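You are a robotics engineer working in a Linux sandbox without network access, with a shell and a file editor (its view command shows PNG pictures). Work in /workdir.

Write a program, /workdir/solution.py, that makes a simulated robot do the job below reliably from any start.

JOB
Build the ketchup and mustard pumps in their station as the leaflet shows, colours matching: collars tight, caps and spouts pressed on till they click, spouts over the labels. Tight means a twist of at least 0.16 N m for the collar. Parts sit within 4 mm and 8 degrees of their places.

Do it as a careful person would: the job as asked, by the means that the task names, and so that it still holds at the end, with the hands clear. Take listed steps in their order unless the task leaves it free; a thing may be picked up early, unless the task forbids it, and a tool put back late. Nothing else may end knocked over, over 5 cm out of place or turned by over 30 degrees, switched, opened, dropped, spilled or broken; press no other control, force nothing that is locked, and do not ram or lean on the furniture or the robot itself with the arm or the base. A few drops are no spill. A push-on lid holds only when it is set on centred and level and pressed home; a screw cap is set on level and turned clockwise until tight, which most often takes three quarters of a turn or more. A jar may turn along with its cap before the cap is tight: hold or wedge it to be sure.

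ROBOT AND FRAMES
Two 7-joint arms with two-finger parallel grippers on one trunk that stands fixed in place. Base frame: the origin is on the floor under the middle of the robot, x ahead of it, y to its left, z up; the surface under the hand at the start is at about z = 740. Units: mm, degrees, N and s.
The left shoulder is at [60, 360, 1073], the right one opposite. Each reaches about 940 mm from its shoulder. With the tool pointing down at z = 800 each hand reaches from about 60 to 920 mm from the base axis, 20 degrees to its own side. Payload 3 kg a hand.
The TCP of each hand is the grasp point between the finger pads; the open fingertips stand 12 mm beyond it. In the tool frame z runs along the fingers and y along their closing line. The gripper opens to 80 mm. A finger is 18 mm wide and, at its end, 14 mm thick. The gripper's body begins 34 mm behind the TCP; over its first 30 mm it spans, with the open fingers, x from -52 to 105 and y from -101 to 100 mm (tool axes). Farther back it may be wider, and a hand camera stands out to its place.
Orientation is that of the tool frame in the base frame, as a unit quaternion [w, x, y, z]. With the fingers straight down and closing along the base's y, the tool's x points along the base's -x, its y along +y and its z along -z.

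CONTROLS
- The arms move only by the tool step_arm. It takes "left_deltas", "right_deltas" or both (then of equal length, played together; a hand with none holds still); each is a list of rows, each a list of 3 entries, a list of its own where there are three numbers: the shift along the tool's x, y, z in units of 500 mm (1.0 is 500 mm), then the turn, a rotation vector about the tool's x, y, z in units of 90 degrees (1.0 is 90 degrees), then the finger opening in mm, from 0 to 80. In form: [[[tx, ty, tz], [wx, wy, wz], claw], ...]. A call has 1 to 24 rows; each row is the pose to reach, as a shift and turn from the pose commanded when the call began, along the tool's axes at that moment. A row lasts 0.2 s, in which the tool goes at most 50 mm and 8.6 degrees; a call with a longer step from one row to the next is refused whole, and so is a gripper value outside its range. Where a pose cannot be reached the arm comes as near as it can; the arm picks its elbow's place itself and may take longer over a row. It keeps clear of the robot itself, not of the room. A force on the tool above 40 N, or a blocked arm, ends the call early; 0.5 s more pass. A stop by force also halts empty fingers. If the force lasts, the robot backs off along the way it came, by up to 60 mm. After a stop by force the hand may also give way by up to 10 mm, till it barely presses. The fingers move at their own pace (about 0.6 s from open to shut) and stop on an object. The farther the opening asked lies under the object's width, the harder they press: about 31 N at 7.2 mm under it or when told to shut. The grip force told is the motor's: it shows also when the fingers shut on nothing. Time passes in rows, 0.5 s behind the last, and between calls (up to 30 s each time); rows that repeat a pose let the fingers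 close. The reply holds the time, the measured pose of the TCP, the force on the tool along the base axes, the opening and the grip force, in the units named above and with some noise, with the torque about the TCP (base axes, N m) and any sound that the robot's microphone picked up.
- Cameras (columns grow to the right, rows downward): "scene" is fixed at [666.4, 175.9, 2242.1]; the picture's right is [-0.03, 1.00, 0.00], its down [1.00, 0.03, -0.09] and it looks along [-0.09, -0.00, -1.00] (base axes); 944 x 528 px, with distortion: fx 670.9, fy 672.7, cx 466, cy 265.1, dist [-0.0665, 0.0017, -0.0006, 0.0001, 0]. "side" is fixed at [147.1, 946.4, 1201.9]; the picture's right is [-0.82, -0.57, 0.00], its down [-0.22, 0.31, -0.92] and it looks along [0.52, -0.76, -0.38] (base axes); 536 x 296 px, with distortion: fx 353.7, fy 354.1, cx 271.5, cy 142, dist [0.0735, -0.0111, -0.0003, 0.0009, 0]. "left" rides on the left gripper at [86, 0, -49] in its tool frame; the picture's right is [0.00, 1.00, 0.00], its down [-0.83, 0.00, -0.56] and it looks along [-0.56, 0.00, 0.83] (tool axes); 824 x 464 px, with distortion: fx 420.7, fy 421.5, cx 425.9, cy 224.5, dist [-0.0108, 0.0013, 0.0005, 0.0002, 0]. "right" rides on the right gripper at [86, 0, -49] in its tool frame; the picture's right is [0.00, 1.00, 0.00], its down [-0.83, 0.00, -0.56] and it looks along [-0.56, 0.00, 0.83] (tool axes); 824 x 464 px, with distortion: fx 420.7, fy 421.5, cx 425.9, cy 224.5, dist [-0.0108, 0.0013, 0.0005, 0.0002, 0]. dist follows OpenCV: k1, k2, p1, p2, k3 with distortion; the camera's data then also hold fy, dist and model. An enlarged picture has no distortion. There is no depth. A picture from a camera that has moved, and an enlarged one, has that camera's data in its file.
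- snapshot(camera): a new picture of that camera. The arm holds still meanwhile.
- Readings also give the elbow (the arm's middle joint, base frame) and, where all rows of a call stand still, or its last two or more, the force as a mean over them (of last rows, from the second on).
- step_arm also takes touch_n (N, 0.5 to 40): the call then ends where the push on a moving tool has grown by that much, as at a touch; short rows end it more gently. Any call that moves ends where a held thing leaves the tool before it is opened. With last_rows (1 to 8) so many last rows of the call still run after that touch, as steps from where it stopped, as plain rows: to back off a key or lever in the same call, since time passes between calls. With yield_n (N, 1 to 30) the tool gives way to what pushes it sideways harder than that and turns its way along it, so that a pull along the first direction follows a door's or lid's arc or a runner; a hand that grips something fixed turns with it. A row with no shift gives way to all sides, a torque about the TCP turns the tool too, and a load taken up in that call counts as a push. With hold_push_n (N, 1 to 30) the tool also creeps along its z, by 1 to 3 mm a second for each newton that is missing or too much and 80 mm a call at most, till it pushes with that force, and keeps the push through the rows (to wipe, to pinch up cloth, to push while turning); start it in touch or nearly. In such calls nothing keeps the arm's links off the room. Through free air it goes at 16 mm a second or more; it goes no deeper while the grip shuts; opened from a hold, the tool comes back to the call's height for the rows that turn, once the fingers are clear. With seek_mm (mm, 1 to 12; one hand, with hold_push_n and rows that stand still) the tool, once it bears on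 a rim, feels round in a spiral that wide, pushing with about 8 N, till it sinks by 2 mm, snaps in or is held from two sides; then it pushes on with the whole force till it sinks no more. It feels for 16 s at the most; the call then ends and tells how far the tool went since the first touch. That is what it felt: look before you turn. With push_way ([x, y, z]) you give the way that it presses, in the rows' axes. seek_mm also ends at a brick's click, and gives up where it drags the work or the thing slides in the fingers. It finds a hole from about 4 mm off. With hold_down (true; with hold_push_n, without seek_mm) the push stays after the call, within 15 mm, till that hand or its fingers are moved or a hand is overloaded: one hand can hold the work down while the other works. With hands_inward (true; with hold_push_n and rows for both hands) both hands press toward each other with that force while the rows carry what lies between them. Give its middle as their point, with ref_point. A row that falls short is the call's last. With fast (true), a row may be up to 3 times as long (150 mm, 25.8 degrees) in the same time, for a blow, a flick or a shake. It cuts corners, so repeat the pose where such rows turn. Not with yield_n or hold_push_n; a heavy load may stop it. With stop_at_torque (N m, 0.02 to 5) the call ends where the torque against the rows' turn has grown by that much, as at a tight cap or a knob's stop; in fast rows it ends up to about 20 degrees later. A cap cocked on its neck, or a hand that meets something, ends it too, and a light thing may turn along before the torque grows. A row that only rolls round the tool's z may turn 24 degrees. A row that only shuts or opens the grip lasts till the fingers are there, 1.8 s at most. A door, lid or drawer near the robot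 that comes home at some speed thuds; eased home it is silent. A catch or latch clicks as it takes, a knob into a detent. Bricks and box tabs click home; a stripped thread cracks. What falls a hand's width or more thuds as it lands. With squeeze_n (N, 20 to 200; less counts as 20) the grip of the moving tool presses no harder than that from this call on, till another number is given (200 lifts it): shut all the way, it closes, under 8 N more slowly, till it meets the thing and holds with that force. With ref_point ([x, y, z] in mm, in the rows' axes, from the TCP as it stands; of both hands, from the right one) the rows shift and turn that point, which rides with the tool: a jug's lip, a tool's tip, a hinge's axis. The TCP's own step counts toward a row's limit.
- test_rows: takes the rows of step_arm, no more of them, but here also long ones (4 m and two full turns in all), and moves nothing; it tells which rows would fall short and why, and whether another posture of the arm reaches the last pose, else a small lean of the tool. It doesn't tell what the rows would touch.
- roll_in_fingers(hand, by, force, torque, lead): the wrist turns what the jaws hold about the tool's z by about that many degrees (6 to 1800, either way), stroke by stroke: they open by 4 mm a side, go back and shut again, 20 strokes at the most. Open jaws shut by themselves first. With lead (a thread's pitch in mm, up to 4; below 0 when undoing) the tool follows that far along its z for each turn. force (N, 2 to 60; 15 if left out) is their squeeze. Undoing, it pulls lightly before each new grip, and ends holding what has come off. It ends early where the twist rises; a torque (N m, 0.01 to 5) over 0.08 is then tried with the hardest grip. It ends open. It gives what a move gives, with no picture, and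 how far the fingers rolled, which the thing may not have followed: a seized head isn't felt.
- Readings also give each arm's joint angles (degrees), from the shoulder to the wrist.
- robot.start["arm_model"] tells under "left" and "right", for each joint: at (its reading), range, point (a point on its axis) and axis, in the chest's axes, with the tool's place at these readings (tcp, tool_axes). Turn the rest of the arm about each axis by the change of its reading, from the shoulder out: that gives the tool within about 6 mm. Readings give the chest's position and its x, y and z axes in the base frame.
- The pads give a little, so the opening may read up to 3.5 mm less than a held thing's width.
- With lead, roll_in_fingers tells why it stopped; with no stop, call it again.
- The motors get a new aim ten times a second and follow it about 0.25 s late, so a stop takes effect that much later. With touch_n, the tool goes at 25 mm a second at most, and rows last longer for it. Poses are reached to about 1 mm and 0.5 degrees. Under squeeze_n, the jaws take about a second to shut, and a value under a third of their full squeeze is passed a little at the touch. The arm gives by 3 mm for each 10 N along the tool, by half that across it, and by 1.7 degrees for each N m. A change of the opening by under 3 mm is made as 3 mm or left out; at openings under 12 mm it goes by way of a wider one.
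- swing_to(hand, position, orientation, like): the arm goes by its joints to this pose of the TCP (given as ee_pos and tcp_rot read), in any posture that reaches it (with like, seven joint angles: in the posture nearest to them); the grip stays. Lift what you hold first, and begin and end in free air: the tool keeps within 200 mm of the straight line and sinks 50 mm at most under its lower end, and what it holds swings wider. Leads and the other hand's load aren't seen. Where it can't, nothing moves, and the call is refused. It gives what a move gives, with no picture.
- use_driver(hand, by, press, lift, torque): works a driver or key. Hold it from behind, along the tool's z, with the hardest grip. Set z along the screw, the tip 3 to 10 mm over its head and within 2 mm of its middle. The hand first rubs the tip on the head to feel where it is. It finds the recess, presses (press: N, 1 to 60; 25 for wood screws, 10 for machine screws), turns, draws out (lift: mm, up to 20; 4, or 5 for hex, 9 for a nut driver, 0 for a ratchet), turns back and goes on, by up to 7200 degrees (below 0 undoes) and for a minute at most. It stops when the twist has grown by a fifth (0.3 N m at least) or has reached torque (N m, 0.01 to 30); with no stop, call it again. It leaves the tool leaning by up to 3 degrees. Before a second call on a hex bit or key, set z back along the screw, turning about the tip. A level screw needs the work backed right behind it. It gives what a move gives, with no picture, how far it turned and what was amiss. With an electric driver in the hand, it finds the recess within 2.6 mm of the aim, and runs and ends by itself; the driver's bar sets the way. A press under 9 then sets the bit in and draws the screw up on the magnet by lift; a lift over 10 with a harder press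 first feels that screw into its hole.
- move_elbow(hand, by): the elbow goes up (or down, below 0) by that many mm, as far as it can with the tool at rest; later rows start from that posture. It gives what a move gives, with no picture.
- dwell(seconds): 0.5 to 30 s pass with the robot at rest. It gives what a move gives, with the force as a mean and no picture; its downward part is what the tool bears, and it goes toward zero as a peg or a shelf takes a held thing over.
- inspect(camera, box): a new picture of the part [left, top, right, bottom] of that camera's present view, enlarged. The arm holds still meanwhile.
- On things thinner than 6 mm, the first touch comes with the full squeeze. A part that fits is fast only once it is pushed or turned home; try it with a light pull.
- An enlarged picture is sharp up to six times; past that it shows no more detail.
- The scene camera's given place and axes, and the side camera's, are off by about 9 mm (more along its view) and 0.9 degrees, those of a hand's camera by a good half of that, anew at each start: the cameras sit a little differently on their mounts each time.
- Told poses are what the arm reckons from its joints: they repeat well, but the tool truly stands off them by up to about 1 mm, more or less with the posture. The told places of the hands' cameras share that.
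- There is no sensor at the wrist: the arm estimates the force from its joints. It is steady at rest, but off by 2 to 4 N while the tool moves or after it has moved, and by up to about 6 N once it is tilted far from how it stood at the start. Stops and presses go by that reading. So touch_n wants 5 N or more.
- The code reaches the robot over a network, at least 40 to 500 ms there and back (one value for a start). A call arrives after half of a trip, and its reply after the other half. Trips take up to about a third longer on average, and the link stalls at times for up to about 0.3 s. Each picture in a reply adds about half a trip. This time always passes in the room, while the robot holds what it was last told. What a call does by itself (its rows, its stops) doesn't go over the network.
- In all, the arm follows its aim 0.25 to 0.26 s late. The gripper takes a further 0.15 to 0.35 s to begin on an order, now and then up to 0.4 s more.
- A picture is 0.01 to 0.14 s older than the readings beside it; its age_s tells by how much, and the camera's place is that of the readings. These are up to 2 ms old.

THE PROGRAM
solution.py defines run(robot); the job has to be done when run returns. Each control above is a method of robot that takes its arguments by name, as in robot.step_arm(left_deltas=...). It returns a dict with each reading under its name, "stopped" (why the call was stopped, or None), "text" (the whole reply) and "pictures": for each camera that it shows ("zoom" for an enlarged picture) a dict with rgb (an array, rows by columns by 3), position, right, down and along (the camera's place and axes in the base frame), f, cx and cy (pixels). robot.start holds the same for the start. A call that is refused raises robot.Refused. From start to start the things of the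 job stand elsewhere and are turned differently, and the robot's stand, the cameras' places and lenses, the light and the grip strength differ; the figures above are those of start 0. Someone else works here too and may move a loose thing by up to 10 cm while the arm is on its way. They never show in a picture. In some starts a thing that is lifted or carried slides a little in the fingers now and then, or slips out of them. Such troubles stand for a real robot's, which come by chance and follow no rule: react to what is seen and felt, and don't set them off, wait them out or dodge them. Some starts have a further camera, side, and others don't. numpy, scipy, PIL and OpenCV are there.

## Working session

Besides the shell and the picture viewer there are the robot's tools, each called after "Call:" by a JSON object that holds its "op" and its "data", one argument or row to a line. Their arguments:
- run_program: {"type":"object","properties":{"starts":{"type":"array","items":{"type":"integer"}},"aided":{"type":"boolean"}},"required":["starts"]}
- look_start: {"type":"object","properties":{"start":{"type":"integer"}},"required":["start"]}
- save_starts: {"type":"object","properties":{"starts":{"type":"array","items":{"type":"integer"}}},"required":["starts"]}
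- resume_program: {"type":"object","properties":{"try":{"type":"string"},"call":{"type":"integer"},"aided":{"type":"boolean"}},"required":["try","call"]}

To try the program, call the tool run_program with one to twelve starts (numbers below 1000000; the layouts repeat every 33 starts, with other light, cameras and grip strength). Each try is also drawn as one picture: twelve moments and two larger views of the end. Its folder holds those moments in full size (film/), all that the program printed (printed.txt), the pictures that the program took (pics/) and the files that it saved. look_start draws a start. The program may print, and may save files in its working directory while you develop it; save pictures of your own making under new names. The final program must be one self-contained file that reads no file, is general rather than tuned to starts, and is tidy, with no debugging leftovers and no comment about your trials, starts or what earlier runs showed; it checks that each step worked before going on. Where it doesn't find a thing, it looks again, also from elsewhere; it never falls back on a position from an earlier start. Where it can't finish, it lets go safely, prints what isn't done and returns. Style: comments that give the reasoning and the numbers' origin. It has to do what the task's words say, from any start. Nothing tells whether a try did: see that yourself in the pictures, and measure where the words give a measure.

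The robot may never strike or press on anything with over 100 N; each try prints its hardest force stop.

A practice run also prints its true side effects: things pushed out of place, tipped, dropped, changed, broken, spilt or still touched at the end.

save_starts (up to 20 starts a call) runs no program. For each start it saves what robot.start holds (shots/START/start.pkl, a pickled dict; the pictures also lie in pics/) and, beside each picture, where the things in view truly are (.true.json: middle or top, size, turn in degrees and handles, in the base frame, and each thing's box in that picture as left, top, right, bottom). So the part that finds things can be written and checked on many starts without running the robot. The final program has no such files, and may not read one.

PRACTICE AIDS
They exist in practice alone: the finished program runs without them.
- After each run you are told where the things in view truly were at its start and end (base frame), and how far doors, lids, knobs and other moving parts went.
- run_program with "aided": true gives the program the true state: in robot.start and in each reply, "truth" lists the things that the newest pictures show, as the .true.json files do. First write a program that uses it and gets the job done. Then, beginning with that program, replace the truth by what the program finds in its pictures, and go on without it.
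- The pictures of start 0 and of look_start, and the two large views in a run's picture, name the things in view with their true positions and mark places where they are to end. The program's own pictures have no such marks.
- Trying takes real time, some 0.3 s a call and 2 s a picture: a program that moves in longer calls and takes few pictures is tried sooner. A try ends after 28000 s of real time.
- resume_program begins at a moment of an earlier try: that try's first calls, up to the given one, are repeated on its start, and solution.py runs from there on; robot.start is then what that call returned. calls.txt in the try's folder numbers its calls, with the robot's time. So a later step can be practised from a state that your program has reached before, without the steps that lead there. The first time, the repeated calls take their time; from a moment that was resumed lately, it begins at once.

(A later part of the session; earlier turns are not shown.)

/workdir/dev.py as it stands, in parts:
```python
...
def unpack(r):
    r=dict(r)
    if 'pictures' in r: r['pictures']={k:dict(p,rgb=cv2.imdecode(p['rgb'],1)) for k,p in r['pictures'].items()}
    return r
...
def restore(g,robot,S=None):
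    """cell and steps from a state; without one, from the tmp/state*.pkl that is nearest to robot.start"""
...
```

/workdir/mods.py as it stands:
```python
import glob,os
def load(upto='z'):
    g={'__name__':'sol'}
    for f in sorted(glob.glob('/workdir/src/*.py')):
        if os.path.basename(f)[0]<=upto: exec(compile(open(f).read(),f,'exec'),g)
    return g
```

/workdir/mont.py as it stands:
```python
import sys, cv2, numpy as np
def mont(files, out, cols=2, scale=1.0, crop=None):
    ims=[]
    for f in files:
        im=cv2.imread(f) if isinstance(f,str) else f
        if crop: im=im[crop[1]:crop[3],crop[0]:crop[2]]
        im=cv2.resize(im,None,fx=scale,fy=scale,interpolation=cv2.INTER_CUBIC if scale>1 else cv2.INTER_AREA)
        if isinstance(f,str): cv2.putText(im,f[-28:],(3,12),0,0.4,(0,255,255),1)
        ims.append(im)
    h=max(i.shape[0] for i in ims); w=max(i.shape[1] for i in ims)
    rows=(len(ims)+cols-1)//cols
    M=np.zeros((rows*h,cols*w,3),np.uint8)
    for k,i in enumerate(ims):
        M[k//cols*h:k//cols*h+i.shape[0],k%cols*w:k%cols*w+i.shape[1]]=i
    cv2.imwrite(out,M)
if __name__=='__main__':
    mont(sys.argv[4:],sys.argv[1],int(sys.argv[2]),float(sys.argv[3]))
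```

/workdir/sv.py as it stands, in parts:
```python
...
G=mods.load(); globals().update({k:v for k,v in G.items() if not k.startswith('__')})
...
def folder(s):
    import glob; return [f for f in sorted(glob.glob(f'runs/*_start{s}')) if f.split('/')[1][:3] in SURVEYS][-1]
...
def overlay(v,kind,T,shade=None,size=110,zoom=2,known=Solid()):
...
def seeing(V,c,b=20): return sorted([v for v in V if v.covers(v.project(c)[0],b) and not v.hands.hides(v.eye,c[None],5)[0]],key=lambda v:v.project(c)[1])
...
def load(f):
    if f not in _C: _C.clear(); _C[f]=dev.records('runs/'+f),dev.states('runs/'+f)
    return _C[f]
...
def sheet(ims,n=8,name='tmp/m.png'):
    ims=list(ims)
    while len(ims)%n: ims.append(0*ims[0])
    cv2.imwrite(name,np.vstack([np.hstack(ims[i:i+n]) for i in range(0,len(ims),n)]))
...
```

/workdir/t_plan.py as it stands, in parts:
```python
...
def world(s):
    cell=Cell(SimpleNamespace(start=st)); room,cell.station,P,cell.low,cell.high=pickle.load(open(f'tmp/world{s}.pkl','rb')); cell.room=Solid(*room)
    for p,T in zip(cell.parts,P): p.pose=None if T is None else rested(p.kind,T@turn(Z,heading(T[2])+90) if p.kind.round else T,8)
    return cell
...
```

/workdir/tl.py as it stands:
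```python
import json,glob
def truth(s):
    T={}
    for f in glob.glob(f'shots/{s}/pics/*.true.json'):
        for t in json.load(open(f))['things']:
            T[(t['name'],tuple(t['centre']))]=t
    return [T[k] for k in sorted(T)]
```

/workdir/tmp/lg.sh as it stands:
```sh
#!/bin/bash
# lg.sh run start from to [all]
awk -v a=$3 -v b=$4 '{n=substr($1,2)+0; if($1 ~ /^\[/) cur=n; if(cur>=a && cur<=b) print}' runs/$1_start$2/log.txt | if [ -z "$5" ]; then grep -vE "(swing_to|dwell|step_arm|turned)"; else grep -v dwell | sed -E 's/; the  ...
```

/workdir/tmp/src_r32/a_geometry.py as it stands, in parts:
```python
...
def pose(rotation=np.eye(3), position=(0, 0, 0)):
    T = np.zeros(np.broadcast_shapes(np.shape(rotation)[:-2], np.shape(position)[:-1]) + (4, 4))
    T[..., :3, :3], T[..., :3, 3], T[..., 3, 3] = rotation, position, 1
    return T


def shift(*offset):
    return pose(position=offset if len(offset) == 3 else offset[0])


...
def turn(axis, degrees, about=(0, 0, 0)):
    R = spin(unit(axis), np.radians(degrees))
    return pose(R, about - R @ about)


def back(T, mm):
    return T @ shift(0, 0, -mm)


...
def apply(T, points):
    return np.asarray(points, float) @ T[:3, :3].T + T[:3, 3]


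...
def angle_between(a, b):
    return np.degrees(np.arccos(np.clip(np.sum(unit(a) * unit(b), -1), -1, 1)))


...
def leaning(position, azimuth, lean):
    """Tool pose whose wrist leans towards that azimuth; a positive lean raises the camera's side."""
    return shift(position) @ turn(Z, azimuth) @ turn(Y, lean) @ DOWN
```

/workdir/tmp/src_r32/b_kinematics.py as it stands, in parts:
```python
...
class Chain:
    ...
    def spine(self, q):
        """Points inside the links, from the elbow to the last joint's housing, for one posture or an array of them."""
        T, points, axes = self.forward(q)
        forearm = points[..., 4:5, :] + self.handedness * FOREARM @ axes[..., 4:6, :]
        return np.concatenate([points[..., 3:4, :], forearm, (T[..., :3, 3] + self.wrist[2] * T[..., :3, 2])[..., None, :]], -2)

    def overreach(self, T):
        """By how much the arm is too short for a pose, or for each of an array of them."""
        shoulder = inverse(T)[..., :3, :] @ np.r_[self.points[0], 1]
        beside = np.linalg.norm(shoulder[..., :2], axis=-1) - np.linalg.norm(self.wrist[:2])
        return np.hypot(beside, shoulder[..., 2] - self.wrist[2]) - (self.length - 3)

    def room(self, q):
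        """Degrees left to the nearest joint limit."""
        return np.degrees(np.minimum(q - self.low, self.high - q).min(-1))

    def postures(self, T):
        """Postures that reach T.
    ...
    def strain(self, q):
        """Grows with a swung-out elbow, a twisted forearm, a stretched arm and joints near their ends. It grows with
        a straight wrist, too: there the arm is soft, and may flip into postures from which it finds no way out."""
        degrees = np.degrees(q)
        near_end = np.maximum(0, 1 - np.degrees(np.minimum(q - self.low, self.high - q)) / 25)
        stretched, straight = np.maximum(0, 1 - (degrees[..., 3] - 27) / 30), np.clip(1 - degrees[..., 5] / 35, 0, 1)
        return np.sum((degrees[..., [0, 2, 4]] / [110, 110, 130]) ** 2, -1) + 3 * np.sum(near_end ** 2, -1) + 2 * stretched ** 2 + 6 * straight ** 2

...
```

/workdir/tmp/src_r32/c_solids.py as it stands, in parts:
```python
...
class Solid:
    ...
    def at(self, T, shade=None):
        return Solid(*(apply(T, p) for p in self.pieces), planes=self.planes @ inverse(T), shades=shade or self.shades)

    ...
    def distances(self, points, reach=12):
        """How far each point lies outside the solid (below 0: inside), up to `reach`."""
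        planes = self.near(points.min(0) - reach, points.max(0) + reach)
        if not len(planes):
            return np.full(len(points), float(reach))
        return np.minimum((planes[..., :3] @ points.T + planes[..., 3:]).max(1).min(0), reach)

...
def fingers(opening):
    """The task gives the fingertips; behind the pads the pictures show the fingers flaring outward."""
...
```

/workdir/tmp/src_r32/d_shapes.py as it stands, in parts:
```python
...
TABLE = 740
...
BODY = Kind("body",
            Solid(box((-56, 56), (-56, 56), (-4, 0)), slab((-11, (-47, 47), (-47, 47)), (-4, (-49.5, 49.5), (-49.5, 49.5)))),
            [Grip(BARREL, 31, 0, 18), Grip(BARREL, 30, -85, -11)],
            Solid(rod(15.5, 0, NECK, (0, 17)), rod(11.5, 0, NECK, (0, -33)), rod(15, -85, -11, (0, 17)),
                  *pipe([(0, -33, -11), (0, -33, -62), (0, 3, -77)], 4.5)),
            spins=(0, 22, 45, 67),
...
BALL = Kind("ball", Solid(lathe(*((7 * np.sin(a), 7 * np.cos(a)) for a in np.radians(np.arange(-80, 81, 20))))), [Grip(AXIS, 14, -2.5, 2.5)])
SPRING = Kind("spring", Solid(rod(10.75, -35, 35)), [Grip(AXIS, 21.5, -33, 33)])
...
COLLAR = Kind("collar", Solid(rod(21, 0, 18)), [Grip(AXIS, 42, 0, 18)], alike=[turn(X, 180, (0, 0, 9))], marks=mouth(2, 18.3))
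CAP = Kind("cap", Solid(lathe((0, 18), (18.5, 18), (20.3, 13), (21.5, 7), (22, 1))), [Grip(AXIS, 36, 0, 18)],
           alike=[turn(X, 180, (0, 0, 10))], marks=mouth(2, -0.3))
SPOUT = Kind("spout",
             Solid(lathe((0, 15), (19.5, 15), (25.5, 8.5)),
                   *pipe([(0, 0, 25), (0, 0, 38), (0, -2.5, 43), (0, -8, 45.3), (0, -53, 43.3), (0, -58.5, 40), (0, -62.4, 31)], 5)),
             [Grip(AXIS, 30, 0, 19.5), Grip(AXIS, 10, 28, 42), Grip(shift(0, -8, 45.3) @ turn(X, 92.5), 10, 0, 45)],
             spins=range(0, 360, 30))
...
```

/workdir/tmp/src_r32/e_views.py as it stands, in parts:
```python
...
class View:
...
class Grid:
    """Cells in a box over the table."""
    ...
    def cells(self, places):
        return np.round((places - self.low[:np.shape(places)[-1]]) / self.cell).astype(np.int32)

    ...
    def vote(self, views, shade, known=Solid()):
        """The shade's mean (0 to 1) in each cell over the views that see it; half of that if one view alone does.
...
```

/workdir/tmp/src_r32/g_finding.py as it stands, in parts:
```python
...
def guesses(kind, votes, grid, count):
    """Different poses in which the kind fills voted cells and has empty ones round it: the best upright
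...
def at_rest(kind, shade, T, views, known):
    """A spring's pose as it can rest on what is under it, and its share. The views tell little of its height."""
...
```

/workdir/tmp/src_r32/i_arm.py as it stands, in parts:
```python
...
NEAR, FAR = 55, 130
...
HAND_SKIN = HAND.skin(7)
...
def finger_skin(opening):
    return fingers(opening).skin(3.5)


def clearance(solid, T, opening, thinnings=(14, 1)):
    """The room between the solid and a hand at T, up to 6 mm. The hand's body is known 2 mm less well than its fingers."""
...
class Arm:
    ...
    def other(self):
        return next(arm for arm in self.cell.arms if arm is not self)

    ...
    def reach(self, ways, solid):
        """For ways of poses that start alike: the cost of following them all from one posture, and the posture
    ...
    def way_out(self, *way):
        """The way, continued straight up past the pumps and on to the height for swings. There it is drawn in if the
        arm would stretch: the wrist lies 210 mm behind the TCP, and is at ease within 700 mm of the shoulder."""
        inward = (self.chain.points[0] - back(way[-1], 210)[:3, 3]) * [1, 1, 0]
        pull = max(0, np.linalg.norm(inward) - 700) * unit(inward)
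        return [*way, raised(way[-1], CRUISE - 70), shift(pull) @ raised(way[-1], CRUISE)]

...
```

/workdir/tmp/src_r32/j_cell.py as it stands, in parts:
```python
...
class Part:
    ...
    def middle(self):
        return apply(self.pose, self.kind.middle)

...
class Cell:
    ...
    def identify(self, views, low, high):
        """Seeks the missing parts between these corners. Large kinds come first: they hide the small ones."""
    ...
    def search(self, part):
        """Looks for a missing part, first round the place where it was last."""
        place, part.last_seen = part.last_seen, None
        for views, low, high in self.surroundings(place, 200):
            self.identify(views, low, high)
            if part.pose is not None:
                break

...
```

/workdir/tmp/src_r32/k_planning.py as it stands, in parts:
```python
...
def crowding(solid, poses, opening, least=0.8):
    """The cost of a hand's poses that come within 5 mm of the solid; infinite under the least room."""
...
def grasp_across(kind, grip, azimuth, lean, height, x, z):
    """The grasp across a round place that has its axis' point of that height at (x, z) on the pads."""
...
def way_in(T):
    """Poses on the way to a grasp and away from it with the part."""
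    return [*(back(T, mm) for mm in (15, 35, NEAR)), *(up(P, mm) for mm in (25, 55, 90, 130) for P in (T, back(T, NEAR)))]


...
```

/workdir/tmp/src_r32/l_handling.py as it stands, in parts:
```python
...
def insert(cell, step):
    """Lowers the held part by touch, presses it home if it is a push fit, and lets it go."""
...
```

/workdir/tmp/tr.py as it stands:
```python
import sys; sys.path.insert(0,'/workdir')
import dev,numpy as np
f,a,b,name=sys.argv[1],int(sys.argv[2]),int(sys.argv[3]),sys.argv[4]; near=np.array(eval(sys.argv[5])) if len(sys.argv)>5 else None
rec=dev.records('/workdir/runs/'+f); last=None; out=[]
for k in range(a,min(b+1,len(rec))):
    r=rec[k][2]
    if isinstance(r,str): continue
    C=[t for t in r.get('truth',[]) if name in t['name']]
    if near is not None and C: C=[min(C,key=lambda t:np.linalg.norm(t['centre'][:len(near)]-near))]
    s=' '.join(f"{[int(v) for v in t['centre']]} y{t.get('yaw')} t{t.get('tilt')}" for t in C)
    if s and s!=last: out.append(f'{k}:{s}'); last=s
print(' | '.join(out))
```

```bash
cd /workdir; cat > tmp/a4.py <<'E'
import sys; sys.path.insert(0,'.')
from sv import *
rec,S=load('032_start24')
cell,steps=dev.restore(G,None,dict(S[512],start=rec[0][2]))
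part=cell.part(CAP,'red'); part.pose=shift(934,474,740)
solid=cell.solid(part); res=[]; a=cell.arms[0]
for k in range(len(solid.pieces)):
    if solid.high[k,0]>750 and solid.high[k,1]>300 and solid.low[k,1]<600: print(k,solid.low[k],solid.high[k])
def who(pts):
    d=(solid.planes[...,:3]@pts.T+solid.planes[...,3:]).max(1); k,j=np.unravel_index(d.argmin(),d.shape); return k,j,round(d.min())
for az in range(-180,180,10):
  for lean in range(-60,61,5):
    for h in (13,15.5):
      for x,z in (0,7.5),(5.5,7.5),(-5.5,7.5):
        g=grasp_across(CAP,CAP.grips[0],az,lean,h,x,z); T=part.pose@g.tool
        o=a.chain.overreach(T)
        if o<1:
            c=clearance(solid,T,45); q=a.chain.postures(T)
            if c>-4 and len(q):
                b=q[np.argmin(a.chain.strain(q))]
                res.append((round(c,1),round(float(o),1),az,lean,h,x,len(q),len(a.postures(T,solid)),round(a.reach([a.way_out(T,back(T,NEAR)),a.way_out(T)],solid)[0],1),round(g.fit_cost,1),round(crowding(solid,way_in(T),45),1), np.degrees(b).round(),who(apply(T,HAND_SKIN)),who(a.chain.spine(b))))
for r in sorted(res,key=lambda r:-r[0])[:16]: print(*r)
E
python tmp/a4.py; python - <<E
import cv2,numpy as np
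im=cv2.imread('/workdir/shots/24/pics/000_scene.png'); cv2.imwrite('/workdir/tmp/m.png',cv2.resize(im[130:400,440:800],None,fx=3,fy=3,interpolation=cv2.INTER_CUBIC))
E
```

```text
0 [888.  -31.7 740. ] [1147.2  417.5 1025. ]
1 [554. 324. 740.] [834. 564. 748.]
2 [713. 438. 748.] [825. 443. 837.]
3 [713. 543. 748.] [825. 548. 837.]
7 [772.  351.5 748. ] [806.  385.5 758. ]
17 [  487. -2000.     0.] [2000. 2000.  740.]
20 [ 1198. -2000.     0.] [2000. 2000. 2000.]
44 [826.2 326.6 741.1] [862.  361.8 776.6]
45 [848.7 351.1 741.4] [864.7 366.3 756.3]
46 [855.7 360.7 739.4] [866.3 369.6 750.6]
47 [855.  367.9 739.4] [866.3 377.1 749.4]
48 [825.  371.3 739.6] [863.2 409.1 760.5]
49 [820.  400.5 751.2] [830.9 411.4 762.9]
50 [811.6 398.4 754.3] [824.9 411.4 767.9]
5.1 -2.8 170 40 15.5 -5.5 4 0 inf 0.0 inf [ -24.   90.   39.   39.  -34.   21. -197.] (np.int64(0), np.int64(2238), 7) (np.int64(2), np.int64(7), 40)
4.5 -0.4 170 35 15.5 0 4 0 inf 0.0 0.2 [ -22.   90.   37.   36.  -31.   28. -197.] (np.int64(0), np.int64(2238), 7) (np.int64(2), np.int64(7), 46)
4.3 -2.1 170 40 13 -5.5 4 0 inf 0.0 inf [ -24.   91.   41.   38.  -36.   22. -197.] (np.int64(0), np.int64(2238), 6) (np.int64(2), np.int64(7), 40)
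3.7 0.2 170 35 13 0 4 0 inf 0.0 0.2 [ -20.   89.   30.   36.  -22.   27. -200.] (np.int64(0), np.int64(2238), 6) (np.int64(2), np.int64(7), 44)
3.5 -3.7 170 35 15.5 5.5 5 0 inf 0.0 inf [ -25.   89.   39.   40.  -37.   27. -194.] (np.int64(2), np.int64(910), 6) (np.int64(2), np.int64(7), 44)
1.5 -5.0 170 40 13 0 5 0 inf 0.0 inf [ -27.   91.   43.   41.  -42.   21. -194.] (np.int64(2), np.int64(910), 3) (np.int64(2), np.int64(6), 36)
1.5 -5.7 170 40 15.5 0 5 0 inf 0.0 inf [ -27.   90.   42.   42.  -41.   21. -194.] (np.int64(2), np.int64(910), 3) (np.int64(2), np.int64(6), 39)
1.0 -3.0 170 35 13 5.5 5 0 inf 0.0 inf [ -23.   88.   34.   40.  -29.   25. -197.] (np.int64(2), np.int64(910), 6) (np.int64(2), np.int64(7), 40)
-1.5 -6.8 170 45 15.5 -5.5 4 0 inf 0.0 inf [ -28.   93.   47.   42.  -46.   16. -194.] (np.int64(2), np.int64(910), 1) (np.int64(2), np.int64(6), 26)
-2.2 -10.3 -180 50 13 0 14 0 inf 0.0 inf [ -26.   92.   36.   41.  -60.    6. -164.] (np.int64(3), np.int64(663), -2) (np.int64(2), np.int64(6), 12)
-2.4 0.6 150 50 13 0 6 0 inf 0.0 inf [-17.  89.  21.  33.  36.  30. 100.] (np.int64(2), np.int64(1135), -2) (np.int64(2), np.int64(7), 43)
-2.4 -0.1 150 50 15.5 0 7 0 inf 0.0 inf [-13.  88.  10.  33.  49.  32.  97.] (np.int64(2), np.int64(1135), -2) (np.int64(2), np.int64(7), 48)
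-2.4 -10.6 170 45 13 5.5 7 0 inf 0.0 inf [ -0.  84. -14.  42.  68.  19. 115.] (np.int64(2), np.int64(911), -1) (np.int64(2), np.int64(7), 38)
-2.4 -11.4 170 45 15.5 5.5 7 0 inf 0.0 inf [ -0.  83. -12.  43.  67.  19. 115.] (np.int64(2), np.int64(911), -1) (np.int64(2), np.int64(7), 40)
-2.7 -7.8 170 40 13 5.5 5 0 inf 0.0 inf [ -27.   89.   40.   44.  -39.   19. -194.] (np.int64(2), np.int64(910), -1) (np.int64(2), np.int64(6), 33)
-2.7 -8.5 170 40 15.5 5.5 6 0 inf 0.0 inf [ -29.   91.   46.   43.  -47.   21. -191.] (np.int64(2), np.int64(910), -1) (np.int64(2), np.int64(6), 32)
```

View /workdir/tmp/m.png

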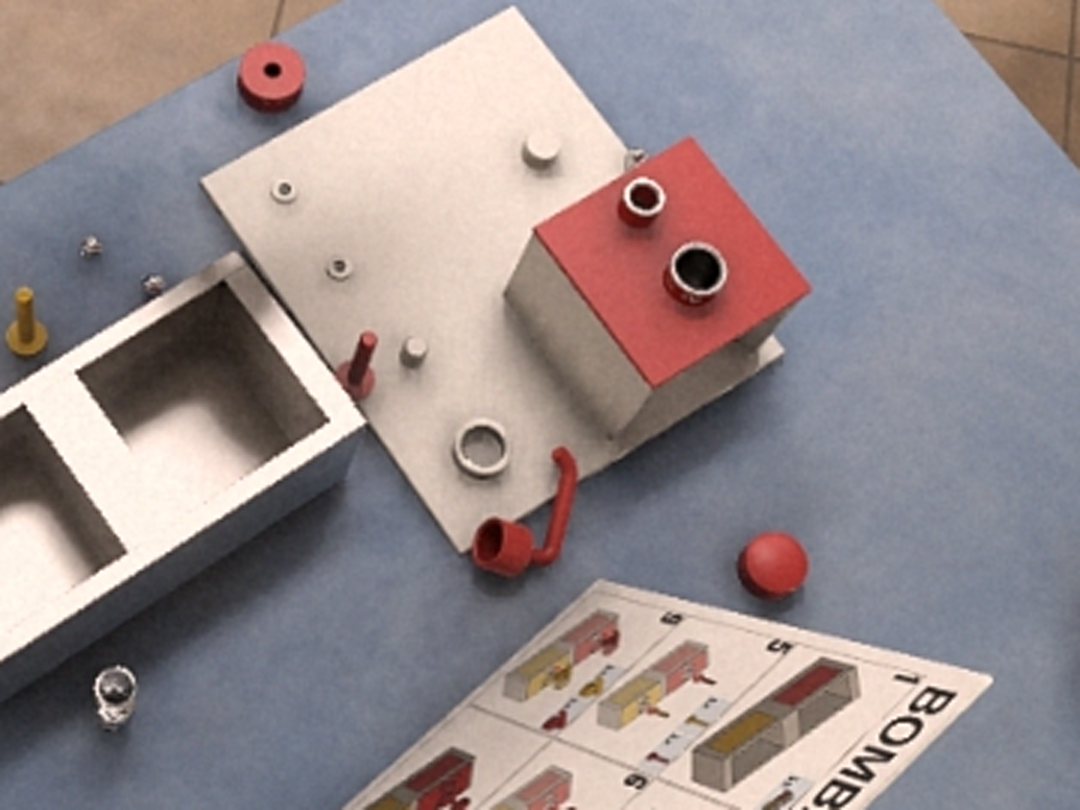

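```bash
cd /workdir; cat > tmp/a5.py <<'E'
import sys; sys.path.insert(0,'.')
from t_plan import *
def gaps(solid,points):
    h=solid.planes[...,:3]@points.T+solid.planes[...,3:]
    return np.hypot(np.maximum(h[:,:16].max(1),0),np.maximum(h[:,16:].max(1),0)).min(0)
def who(solid,pts):
    d=(solid.planes[...,:3]@pts.T+solid.planes[...,3:]).max(1); k,j=np.unravel_index(d.argmin(),d.shape); return int(k),round(d.min())
def enum(s,xy,gone=(BODY,)):
    cell=world(s); part=min((p for p in cell.parts if p.pose is not None),key=lambda p:np.linalg.norm(p.middle[:2]-xy))
    for p in cell.parts:
        if p.kind in gone and p is not part: p.place=None
    solid=cell.solid(part); res=[]; k=part.kind; w=k.grips[0].width; h=0 if k is BALL else 15.5
    for a in cell.arms:
      for az in range(0,360,10):
        for lean in range(-50,51,5):
          for side in (0,-5,5,-10,10):
           for x in (0,5,-5):
            T=leaning(part.pose[:3,3]+h*Z,az,lean)@turn(X,side)@shift(-x,0,-7.5)
            o=a.chain.overreach(T)
            if o<2:
                c=clearance(solid,T,w+7)
                if c>-2:
                    q=a.chain.postures(T)
                    if len(q):
                        sp=a.chain.spine(q); g=gaps(solid,sp.reshape(-1,3)).reshape(sp.shape[:2]).min(1); b=g.argmax()
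                        res.append((round(c,1),round(g[b]),a.side,az,lean,side,x,round(float(o)),round(a.reach([a.way_out(T,back(T,NEAR)),a.way_out(T)],solid)[0],1),round(crowding(solid,way_in(T),w+7),1),np.degrees(q[b]).round()))
    print(s,part,part.middle,len(res))
    for r in sorted(res,key=lambda r:-min(r[0],1.5)-min(r[1],70)/5)[:7]: print('  ',*r)
if sys.argv[1]=='a': enum(24,(934,474),(BODY,SPOUT)); enum(24,(877,-111),(BODY,SPOUT))
else: enum(20,(808,-67),(BODY,COLLAR)); enum(29,(842,-28))
E
python tmp/a5.py a > tmp/o1 & python tmp/a5.py b; wait; cat tmp/o1
```

```text
20 steel ball [807.9 -67.4 747. ] 0
29 steel ball [842.4 -28.5 747. ] 0
24 red cap [933.9 473.7 751. ] 33
   1.3 68 left 170 35 -5 5 0 inf inf [ -25.   92.   44.   35.  -32.   31. -203.]
   1.7 65 left 180 35 -10 0 1 inf 0.0 [ -24.   94.   48.   32.  -36.   32. -194.]
   1.8 64 left 160 30 10 0 1 inf 0.0 [ -21.   93.   44.   28.  -49.   35. -197.]
   4.5 60 left 170 35 0 0 -1 inf 0.2 [ -22.   89.   36.   37.  -30.   27. -197.]
   3.0 59 left 160 35 5 0 -1 inf inf [ -25.   93.   47.   35.  -44.   30. -203.]
   3.8 58 left 170 35 0 5 -4 inf inf [ -23.   87.   33.   41.  -28.   25. -197.]
   1.6 55 left 170 40 -5 0 -3 inf inf [ -28.   93.   50.   39.  -38.   25. -203.]
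24 steel ball [ 877.1 -111.1  747. ] 2
   -1.8 87 right 0 -20 0 0 1 inf inf [  8.  88.  32.  30. -47.  49.  31.]
   -1.8 87 right 180 20 0 0 1 inf inf [   8.   89.   34.   30.  -48.   49. -149.]
```

```bash
cd /workdir; cat > tmp/a6.py <<'E'
import sys; sys.path.insert(0,'.')
from t_plan import *
def gaps(solid,points):
    h=solid.planes[...,:3]@points.T+solid.planes[...,3:]
    return np.hypot(np.maximum(h[:,:16].max(1),0),np.maximum(h[:,16:].max(1),0)).min(0)
def who(solid,pts):
    d=(solid.planes[...,:3]@pts.T+solid.planes[...,3:]).max(1); k,j=np.unravel_index(d.argmin(),d.shape); return solid.low[k].round(),solid.high[k].round(),round(d.min()),j
def enum(s,xy,gone=(BODY,),ymax=0,sides=12):
    cell=world(s); part=min((p for p in cell.parts if p.pose is not None),key=lambda p:np.linalg.norm(p.middle[:2]-xy))
    for p in cell.parts:
        if p.kind in gone and p is not part: p.place=None
    solid=cell.solid(part); k=part.kind; w=k.grips[0].width; h=0 if k is BALL else 15.5; a=cell.arms[int(xy[1]<0)]
    def TT(n): return leaning(part.pose[:3,3]+h*Z,n[0],n[1])@turn(X,n[2])@shift(-n[3],-n[4],-n[5]), min(80,round(w+7+2*abs(n[4])))
    def f(n):
        T,o=TT(n); return -min(solid.distances(apply(T,HAND_SKIN[::2]),12).min(),8)+3*max(0,1-solid.distances(apply(T,finger_skin(o)[::2])).min())+max(0,a.chain.overreach(T)+1)
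    b=differential_evolution(f,[(-180,180),(-60,60),(-sides-.01,sides),(-5.5,5.5),(-ymax-.01,ymax),(0,8)],popsize=15,maxiter=60,tol=0,polish=False,seed=1)
    T,o=TT(b.x); q=a.chain.postures(T); j=who(solid,apply(T,HAND_SKIN))
    print(s,part,'y',ymax,'side',sides,round(b.fun,1),b.x,'over',round(float(a.chain.overreach(T)),1),len(q),j[:3],HAND_SKIN[j[3]],flush=True)
for y,sd in (0,0),(0,12),(30,12):
  if sys.argv[1]=='a': enum(24,(877,-111),(BODY,SPOUT),y,sd); enum(24,(934,474),(BODY,SPOUT),min(y,18),sd)
  else: enum(20,(808,-67),(BODY,COLLAR),y,sd); enum(29,(842,-28),(BODY,),y,sd)
E
python tmp/a6.py a > tmp/o1 & python tmp/a6.py b; wait; cat tmp/o1; python - <<E
import tl
print({t['name'] for t in tl.truth(24)})
E
```

```text
20 steel ball y 0 side 0 1.8 [-18.1  -3.2  -0.   -5.5  -0.    7.9] over -5.1 11 (array([ 748., -112.,  740.]), array([768., 153., 835.]), -5) [ 47.4   5.1 -78.4]
29 steel ball y 0 side 0 4.4 [  7.4 -20.9  -0.    5.5  -0.    7.4] over -1.0 10 (array([ 770., -232.,  740.]), array([782.,  32., 835.]), -6) [ 46.1   0.  -75.6]
20 steel ball y 0 side 12 1.8 [-18.6  -2.9  -1.4  -5.4  -0.    7.7] over -7.2 11 (array([ 748., -112.,  740.]), array([768., 153., 835.]), -5) [ 46.1   0.  -75.6]
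29 steel ball y 0 side 12 3.9 [  0.6 -20.4  -2.9   5.5  -0.    7.9] over -1.2 10 (array([ 770., -232.,  740.]), array([782.,  32., 835.]), -6) [ 46.1   0.  -75.6]
20 steel ball y 30 side 12 -0.9 [-19.9   1.5   3.5  -5.2  29.8   7.7] over -3.8 10 (array([ 748., -112.,  740.]), array([768., 153., 835.]), -2) [ 46.1   0.  -75.6]
29 steel ball y 30 side 12 5.0 [-112.1   36.9   -0.7   -5.4   -3.6    7.9] over -7.4 8 (array([ 770., -232.,  740.]), array([782.,  32., 835.]), -6) [ 23.8 -68.  -60.4]
24 steel ball y 0 side 0 -0.2 [-180.    23.5   -0.    -4.3   -0.     7.6] over -2.9 11 (array([ 715., -145.,  748.]), array([ 827., -140.,  837.]), 0) [ -35.8   28.5 -100. ]
24 red cap y 0 side 0 -8.0 [168.1  35.4  -0.    1.1  -0.    7.4] over -1.2 3 (array([713., 438., 748.]), array([825., 443., 837.]), 8) [ -22.    57.9 -119. ]
24 steel ball y 0 side 12 0.5 [-127.    29.7    0.3   -4.7   -0.     8. ] over -3.5 1 (array([ 715., -145.,  748.]), array([ 827., -140.,  837.]), -2) [-26.2 -27.2 -73.6]
24 red cap y 0 side 12 -8.0 [171.3  36.2  -1.5   1.6  -0.    7.4] over -2.6 5 (array([713., 438., 748.]), array([825., 443., 837.]), 8) [ -22.    57.9 -119. ]
24 steel ball y 30 side 12 -0.8 [-167.7   23.1    1.1   -5.5   20.8    7.9] over -2.3 11 (array([ 715., -145.,  748.]), array([ 827., -140.,  837.]), 0) [ -31.   34. -100.]
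24 red cap y 18 side 12 -8.0 [163.3  32.3  -0.6   1.7 -16.2   7.4] over -1.4 2 (array([713., 438., 748.]), array([825., 443., 837.]), 9) [ -31.    47.6 -100. ]
{'spout', 'valve ball', 'spring', 'sauce station', 'plunger cap', 'plunger', 'collar', 'pump body'}
```

```bash
cd /workdir; W=220 tmp/lg.sh 032 21 236 262 all | cut -c1-230; python tmp/tr.py 032_start21 236 262 collar 848,221; W=150 tmp/lg.sh 032 28 0 260 | grep -E "found|hemmed"; cat tmp/s4.py
```

```text
[236 366s] right [745.8 -59.4 915.3] F [-0.9 -0.8  0.8] M [ 4.  1. -5.] gap 8.9 
[237 369s] right [746.4 -59.3 880.9] F [-0.8 -0.3  0.8] M [ -9.  -8. -10.] gap 8.9 STOP 2 (right hand): touch
[238 370s] right [746.5 -59.3 880.9] F [-0.9 -0.5  0.6] M [-7. -6. -9.] gap 8.9 STOP 1 (right hand): touch
[238 370s] excess 1.5
[239 371s] right [746.6 -59.3 880.9] F [-0.8 -0.4  0.3] M [ -7.  -4. -10.] gap 17.0 
[240 372s] right [746.1 -59.2 935.1] F [-0.1 -0.7 -0.3] M [ 5. -5. -4.] gap 17.0 
[242 373s] PLACED yellow plunger   ERR [-1.   0.7 -0.3] tilt 0/0
[242 373s] PICK red collar left cost 3.2 lean 35 rel 45 [ 6.5 -6.5 16.9] 42 0.8
[243 375s] right [ 700.   -79.5 1039.5] F [ 0.6  0.2 -1.7] M [  4.  19. -13.] gap 17.0 
[244 378s] right swing_to [ 339.9 -400.1 1120.1] F [-1.2 -0.4 -1.5] M [25. -9. 11.] gap 17.0 
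[245 382s] left swing_to [ 770.4  210.5 1039.6] F [-0.2 -1.7 -2.4] M [21. -8. 14.] gap 18.1 
[246 385s] left [829.3 187.3 809.4] F [-0.4 -1.  -1.5] M [ 22. -12.   1.] gap 51.0 
[248 386s] confirm red collar [844.8 221.3 745. ] 0.86 moved [-0.8 -0.1  0.4] ERR [-0.4 -0.6  0.3] tilt 17/15
[249 389s] left [843.4 215.  764.6] F [-1.8 -2.  -2.8] M [ 30. -37.  -1.] gap 51.0 
[250 391s] left [843.5 215.2 764.4] F [-1.7 -2.  -2.9] M [ 29. -35.   0.] gap 40.5 
[251 393s] left [ 780.   237.3 1038.7] F [-1.3 -2.2 -2.7] M [ 27. -14.  10.] gap 40.5 
refused swing_to it found no way there; nothing moved
refused swing_to it found no way there; nothing moved
[254 398s] left swing_to [670.3 125.  988.1] F [-1.4 -1.6 -0.6] M [ 10. -11.   0.] gap 40.5 
[255 399s] left swing_to [ 571.7  -11.6 1039.9] F [0.2 1.7 0.7] M [ -1. -18.  26.] gap 40.5 
[256 400s] left [643.9 -44.3 972.6] F [0.8 1.5 0.4] M [ -8. -13.  17.] gap 22.4 STOP 4 (left hand): the held thing left the tool
[256 400s] PRINT red pump's collar: the red collar slipped out of the left hand
[257 402s] left [644.  -44.3 972.8] F [1.2 1.5 0.3] M [-14. -11.  17.] gap 31.1  heard: thud, thud
[258 403s] left [ 666.5  -29.2 1000.1] F [ 0.5  2.2 -0.8] M [-18. -10.  15.] gap 31.1  left hand out of reach, approached as far as the arm can: row 2 (row 2: the arm is stretched; short by 14.0 mm and 0.0 degrees)
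[259 404s] left [ 667.2  -27.9 1002.7] F [-0.3  2.2 -0.1] M [-21. -11.  17.] gap 31.1  left hand out of reach, approached as far as the arm can: row 1 (row 1: the arm is stretched; short by 19.0 mm and 0.0 degrees)
[260 406s] left [ 580.7    8.4 1039.4] F [-0.4  2.1 -0.2] M [-13. -26.  32.] gap 31.1 
[261 409s] left swing_to [ 340.1  400.3 1120.9] F [-0.5 -0.1 -0.6] M [ 15. -19.  19.] gap 31.1 
[262 413s] right swing_to [ 596.5   96.3 1039.3] F [-1.7 -1.3  0.9] M [ 21. -12.  -9.] gap 17.0 
236:[848, 221, 754] y-171.0 t15 | 250:[847, 222, 755] y-171.0 t17 | 251:[784, 244, 1029] y-171.0 t17 | 254:[667, 126, 977] y-27.0 t36 | 255:[564, -17, 1032] y-4.0 t2 | 256:[457, -203, 806] y-15.0 t128 | 257:[543, -311, 749] y7.0 t0
[81 115s] found red body [721.1 444.8 840.5] [ -0.7  -0.5 100. ] 0.89 ERR [ 1.3 -0.1  0. ] tilt 0/0 yaw -90/-90.0
[81 115s] found yellow body [ 742.3 -274.2  840.1] [ -0.7   0.  100. ] 0.91 ERR [ 0.5 -0.2 -0.4] tilt 0/0 yaw -97/-97.0
[81 115s] found red collar [470.1 312.6 740.4] [-1.3  5.8 99.8] 0.92 ERR [1.  0.1 0.4] tilt 3/0
[81 115s] found red cap [868.4 272.2 740.3] [ 4.2  5.1 99.8] 0.9 ERR [0.9 0.7 0.3] tilt 4/0
[81 115s] found red spout [593.7 491.3 770.4] [-87.9  25.8 -40.1] 0.84 ERR [1.2 0.4 0.1] tilt 114/111 yaw 164/166.0
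[81 115s] found red plunger [812.6 287.4 742.2] [ -0.3   0.1 100. ] 0.84 ERR [0.5 0.5 2.7] tilt 0/0
[81 115s] found yellow collar [ 544.5 -174.8  747.5] [-3.1 -4.3 99.9] 0.94 ERR [ 0.3 -0.2 -0.5] tilt 3/0
[81 115s] found yellow cap [ 482.4 -242.6  740.4] [-6.2 -3.1 99.8] 0.94 ERR [-0.3  0.   0.3] tilt 4/0
[81 115s] found yellow spout [470.7  11.8 761.7] [ 91.  -17.8 -37.5] 0.88 ERR [ -64.2 -440.7   -8.1] tilt 112/111 yaw -10/166.0
[81 115s] found yellow plunger [693.  -46.3 741. ] [ -0.7  -0.8 100. ] 0.85 ERR [0.7 0.4 1.5] tilt 1/0
[81 115s] found steel spring [551.  143.  774.9] [   0.7   -2.  -100. ] 0.48 ERR [ 1.  -0.  -0.1] tilt 179/0
[81 115s] found steel ball [542.4 -54.3 747. ] [  0.   0. 100.] 0.72 ERR [ 0.4 -0.3  0. ] tilt 0/0
[81 115s] found steel ball [857.9 476.2 747. ] [  0.   0. 100.] 0.7 ERR [0.9 0.2 0. ] tilt 0/0
[81 115s] found steel ball [ 585.9 -292.7  755. ] [  0.   0. 100.] 0.57 ERR [-1.1  0.3  0. ] tilt 0/0
[81 115s] found steel ball [870.  349.4 747. ] [  0.   0. 100.] 0.55 ERR [  13.  -126.6    0. ] tilt 0/0
import sys; sys.path.insert(0,'.'); sys.path.insert(0,'tmp')
from sv import *
from t_plan import world
from t_find import rep
for s in map(int,sys.argv[1:]):
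    V=views(s); cell=world(s); out=[]; t=time.time()
    cell.room=Solid(*cell.room.pieces,shades=['steel']+['']*(len(cell.room.pieces)-1))
    cell.parts.append(Part(SPRING,'steel'))
    for p in cell.parts:
        if p.kind is SPRING: p.place=None
    def lg(*a):
        k,T=a[-1]; c=T[:3,3]; tr=min((x for x in tl.truth(s) if x['name']=='spring'),key=lambda x:np.linalg.norm(x['centre']-c))
        out.append(f"{a[-2]} {c-tr['centre']} t{min(angle_between(T[:3,2],Z),angle_between(T[:3,2],-Z)):.0f}/{tr['tilt']};")
    G['truth']=lambda k,T:(k,T); G['log']=lg
    cell.identify(V,cell.low,cell.high); print(s,*out,'%.0fs'%(time.time()-t),flush=True)
```

```bash
cd /workdir; cat > tmp/s5.py <<'E'
import sys; sys.path.insert(0,'.')
from sv import *
f='032_start28'; rec,S=load(f)
cell,steps=dev.restore(G,None,dict(S[81],start=rec[0][2])); V=[]
for k in range(81):
    if rec[k][0]=='snapshot':
        cell.reading=rec[k-1][2]; a=next(a for a in cell.arms if a.side==rec[k][1]['camera']); V.append(View(dev.unpack(rec[k][2])['pictures'][a.side],a,fingers(a.gap).at(a.tool)+a.other.solid()))
if __name__=='__main__':
  print([(t['name'],t['centre']) for t in tl.truth(28) if t['name'] in('spring','valve ball')], cell.room.low[0],cell.room.high[0])
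  c=np.array([876,350,775.]); ims=[]; T=shift(c)
  for v in seeing(V,c,-20)[:10]: ims+=[overlay(v,SPRING,T,known=cell.solid()),overlay(v,SPRING,T,'steel',known=cell.solid())]
  sheet(ims,8)
  for p in cell.parts:
    if p.kind is BALL: p.place=None
  known=cell.solid(); print(at_rest(SPRING,'steel',T,V,known))
  grid=Grid((*(cell.low-40),TABLE+2),(*cell.high,TABLE+140),4); votes=grid.vote(V,'steel',known); i=grid.cells(c)
  print((votes[i[0]-4:i[0]+5,i[1],:20].T*100).round()[::-1]); 
  for g in guesses(SPRING,votes,grid,5): print(g[:3,3],g[:3,2])
E
python tmp/s5.py
```

```text
[('spring', [550.0, 143.0, 775.0]), ('spring', [876.0, 350.0, 775.0]), ('valve ball', [542.0, -54.0, 747.0]), ('valve ball', [587.0, -293.0, 755.0]), ('valve ball', [799.0, 457.0, 747.0]), ('valve ball', [857.0, 476.0, 747.0])] [ 860.1 -194.3  740. ] [1060.7  231.8 1025. ]
(array([[  0.8,  -0.7,  -0. , 876.3],
       [  0.7,   0.8,  -0. , 348.4],
       [  0. ,  -0. ,   1. , 774.9],
       [  0. ,   0. ,   0. ,   1. ]]), np.float64(0.3470603553181167))
[[13. 24. 22. 10. 15. 12.  8.  0.  0.]
 [21. 29. 43. 20. 25. 24. 11.  0.  0.]
 [29. 51. 55. 36. 37. 46. 35.  1.  0.]
 [18. 54. 67. 57. 51. 50. 49. 14.  1.]
 [27. 53. 67. 64. 74. 65. 48. 26.  6.]
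 [28. 49. 62. 67. 74. 73. 54. 21.  6.]
 [29. 46. 59. 64. 72. 77. 65. 26. 12.]
 [25. 41. 61. 62. 69. 76. 68. 31. 18.]
 [23. 35. 60. 67. 66. 68. 68. 29. 23.]
 [21. 36. 55. 66. 65. 64. 56. 24. 20.]
 [25. 33. 52. 54. 50. 59. 50. 21. 14.]
 [15. 30. 52. 43. 48. 49. 48. 21. 13.]
 [21. 36. 55. 48. 46. 44. 41. 16. 10.]
 [23. 46. 62. 58. 54. 51. 45. 15.  9.]
 [34. 45. 58. 63. 56. 64. 48. 18.  9.]
 [43. 61. 70. 68. 59. 70. 59. 23.  9.]
 [53. 81. 83. 71. 63. 72. 62. 31. 16.]
 [55. 85. 88. 82. 76. 75. 68. 31. 18.]
 [62. 89. 91. 83. 77. 78. 69. 53. 21.]
 [24. 93. 90. 86. 78. 85. 77. 58. 28.]]
[798. 454. 742.] [0. 0. 1.]
[958. 578. 858.] [ 0.   1.  -0.1]
[954. 578. 854.] [-0.2 -1.   0. ]
[958. 598. 854.] [ 0.   1.  -0.1]
[790. 430. 754.] [ 0.   1.  -0.1]
```

View /workdir/tmp/m.png

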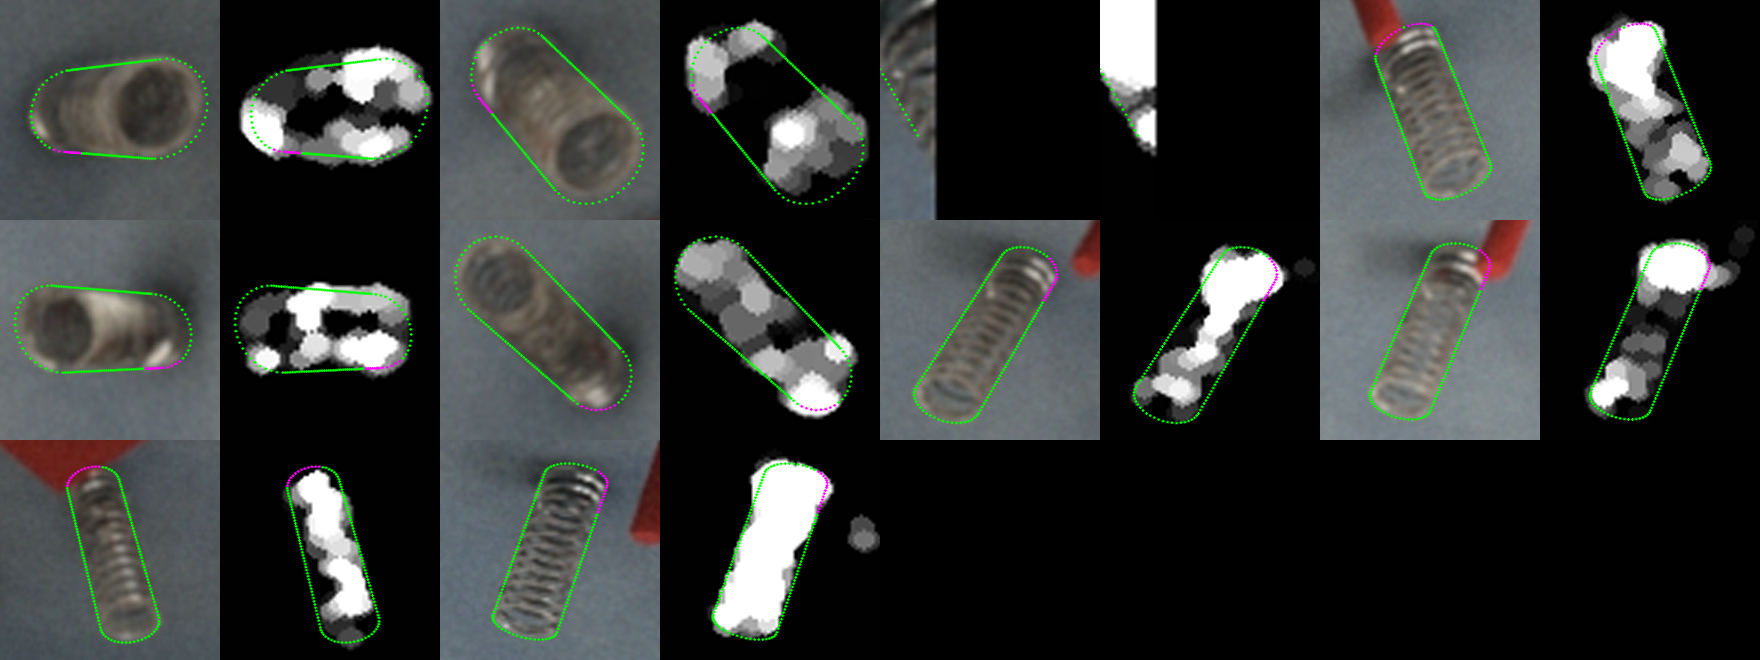

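```bash
cd /workdir; ls runs | cut -c1-3 | uniq -c | tail -9; du -sh runs; df -h . | tail -1; cat > tmp/s6.py <<'E'
"""spring regression over recorded surveys: s6.py folder.."""
import sys; sys.path.insert(0,'.')
from sv import *
import re
def survey_of(f):
    rec,S=load(f); k0=int(re.search(r'\[(\d+) \d+s\] found',open('runs/'+f+'/log.txt').read())[1])
    k1=min(k for k in S if k>=k0) if isinstance(S,dict) else k0
    cell,steps=dev.restore(G,None,dict(S[k1],start=rec[0][2])); V=[]
    for k in range(k0+1):
        if rec[k][0]=='snapshot':
            cell.reading=rec[k-1][2]; a=next(a for a in cell.arms if a.side==rec[k][1]['camera']); V.append(View(dev.unpack(rec[k][2])['pictures'][a.side],a,fingers(a.gap).at(a.tool)+a.other.solid()))
    cell.room=Solid(*cell.room.pieces,shades=['steel']+['']*(len(cell.room.pieces)-1))
    return cell,V
if __name__=='__main__':
  for f in sys.argv[1:]:
    s=int(f.split('start')[1])%33; cell,V=survey_of(f); out=[]; t=time.time()
    cell.parts=[p for p in cell.parts if p.kind is not BALL]+[Part(SPRING,'steel')]
    for p in cell.parts:
        if p.kind is SPRING: p.place=None
    def lg(*a):
        k,T=a[-1]; c=T[:3,3]; tr=min((x for x in tl.truth(s) if x['name']=='spring'),key=lambda x:np.linalg.norm(x['centre']-c)); e=c-tr['centre']
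        out.append(f"{a[-2]:.2f} "+(f"e{np.linalg.norm(e):.1f} t{abs(min(angle_between(T[:3,2],Z),angle_between(T[:3,2],-Z))-min(tr['tilt'],180-tr['tilt'])):.0f}/{tr['tilt']};" if np.linalg.norm(e)<20 else f"FALSE{c.round()}"))
    G['truth']=lambda k,T:(k,T); G['log']=lg
    cell.identify(V,cell.low,cell.high); print(f,*out,'%.0fs'%(time.time()-t),flush=True)
E
cat mods.py; cd runs; L=($(ls -d 030_* 031_* 032_*)); cd ..; (python tmp/s6.py ${L[@]:0:15} > tmp/old1 2>&1 &  python tmp/s6.py ${L[@]:15} > tmp/old2 2>&1; wait); cat tmp/old1 tmp/old2
```

```text
     11 024
      9 025
      3 026
      4 027
      1 028
      1 029
     10 030
     10 031
     10 032
6.5G	runs
/dev/vda        252G  8.2G   74G  10% /
import glob,os
def load(upto='z'):
    g={'__name__':'sol'}
    for f in sorted(glob.glob('/workdir/src/*.py')):
        if os.path.basename(f)[0]<=upto: exec(compile(open(f).read(),f,'exec'),g)
    return g
030_start0 0.52 e2.3 t1/0; 0.43 e1.2 t2/0; 14s
030_start12 0.61 e1.3 t1/0; 0.51 e0.9 t2/90; 11s
030_start14 0.56 e0.7 t2/0; 0.55 e1.4 t1/0; 10s
030_start2 0.54 e0.6 t1/0; 10s
030_start23 0.57 e2.2 t0/90; 0.58 e1.7 t1/0; 9s
030_start3 0.55 e2.0 t1/0; 0.52 e1.3 t2/0; 9s
030_start5 0.47 e1.1 t0/0; 0.47 e0.9 t1/0; 11s
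030_start7 0.65 e1.3 t1/0; 0.57 e0.5 t1/0; 0.40 FALSE[ 934. -434.  782.] 17s
030_start8 0.58 e2.4 t2/90; 0.58 e0.6 t1/0; 16s
030_start9 0.62 e1.0 t1/0; 0.51 e0.3 t1/0; 17s
031_start1 0.63 e0.5 t1/0; 0.54 e0.9 t1/75; 14s
031_start11 0.62 e0.8 t1/0; 0.49 e2.1 t0/34; 16s
031_start13 0.52 e0.5 t1/0; 0.41 e2.3 t0/0; 15s
031_start15 0.59 e0.3 t2/0; 0.53 e1.2 t1/0; 15s
031_start18 0.72 e0.3 t1/0; 0.56 e0.5 t0/0; 13s
031_start23 0.51 e2.7 t2/90; 0.59 e1.2 t0/0; 15s
031_start4 0.59 e2.3 t0/0; 0.56 e1.3 t2/0; 11s
031_start7 0.66 e1.7 t1/0; 0.60 e0.7 t1/0; 16s
031_start8 0.62 e2.6 t2/90; 0.60 e0.6 t2/0; 14s
031_start9 0.63 e0.5 t1/0; 0.52 e0.6 t0/0; 11s
032_start19 0.54 e0.5 t1/0; 0.52 e0.9 t2/0; 14s
032_start20 0.65 e0.6 t1/0; 0.60 e0.2 t1/0; 10s
032_start21 0.64 e0.2 t0/0; 0.61 e0.8 t2/0; 11s
032_start22 0.69 e1.6 t1/0; 0.68 e1.7 t1/0; 10s
032_start24 0.67 e0.8 t1/0; 0.68 e1.4 t1/0; 12s
032_start25 0.58 e1.1 t2/0; 0.44 e1.4 t1/0; 12s
032_start26 0.59 e0.4 t0/0; 0.49 e0.2 t1/0; 15s
032_start27 0.57 e1.3 t2/0; 0.44 e0.8 t2/0; 13s
032_start28 0.48 e1.0 t1/0; 0.36 e1.3 t1/0; 13s
032_start29 0.58 e1.0 t1/0; 0.52 e0.7 t1/0; 16s
```

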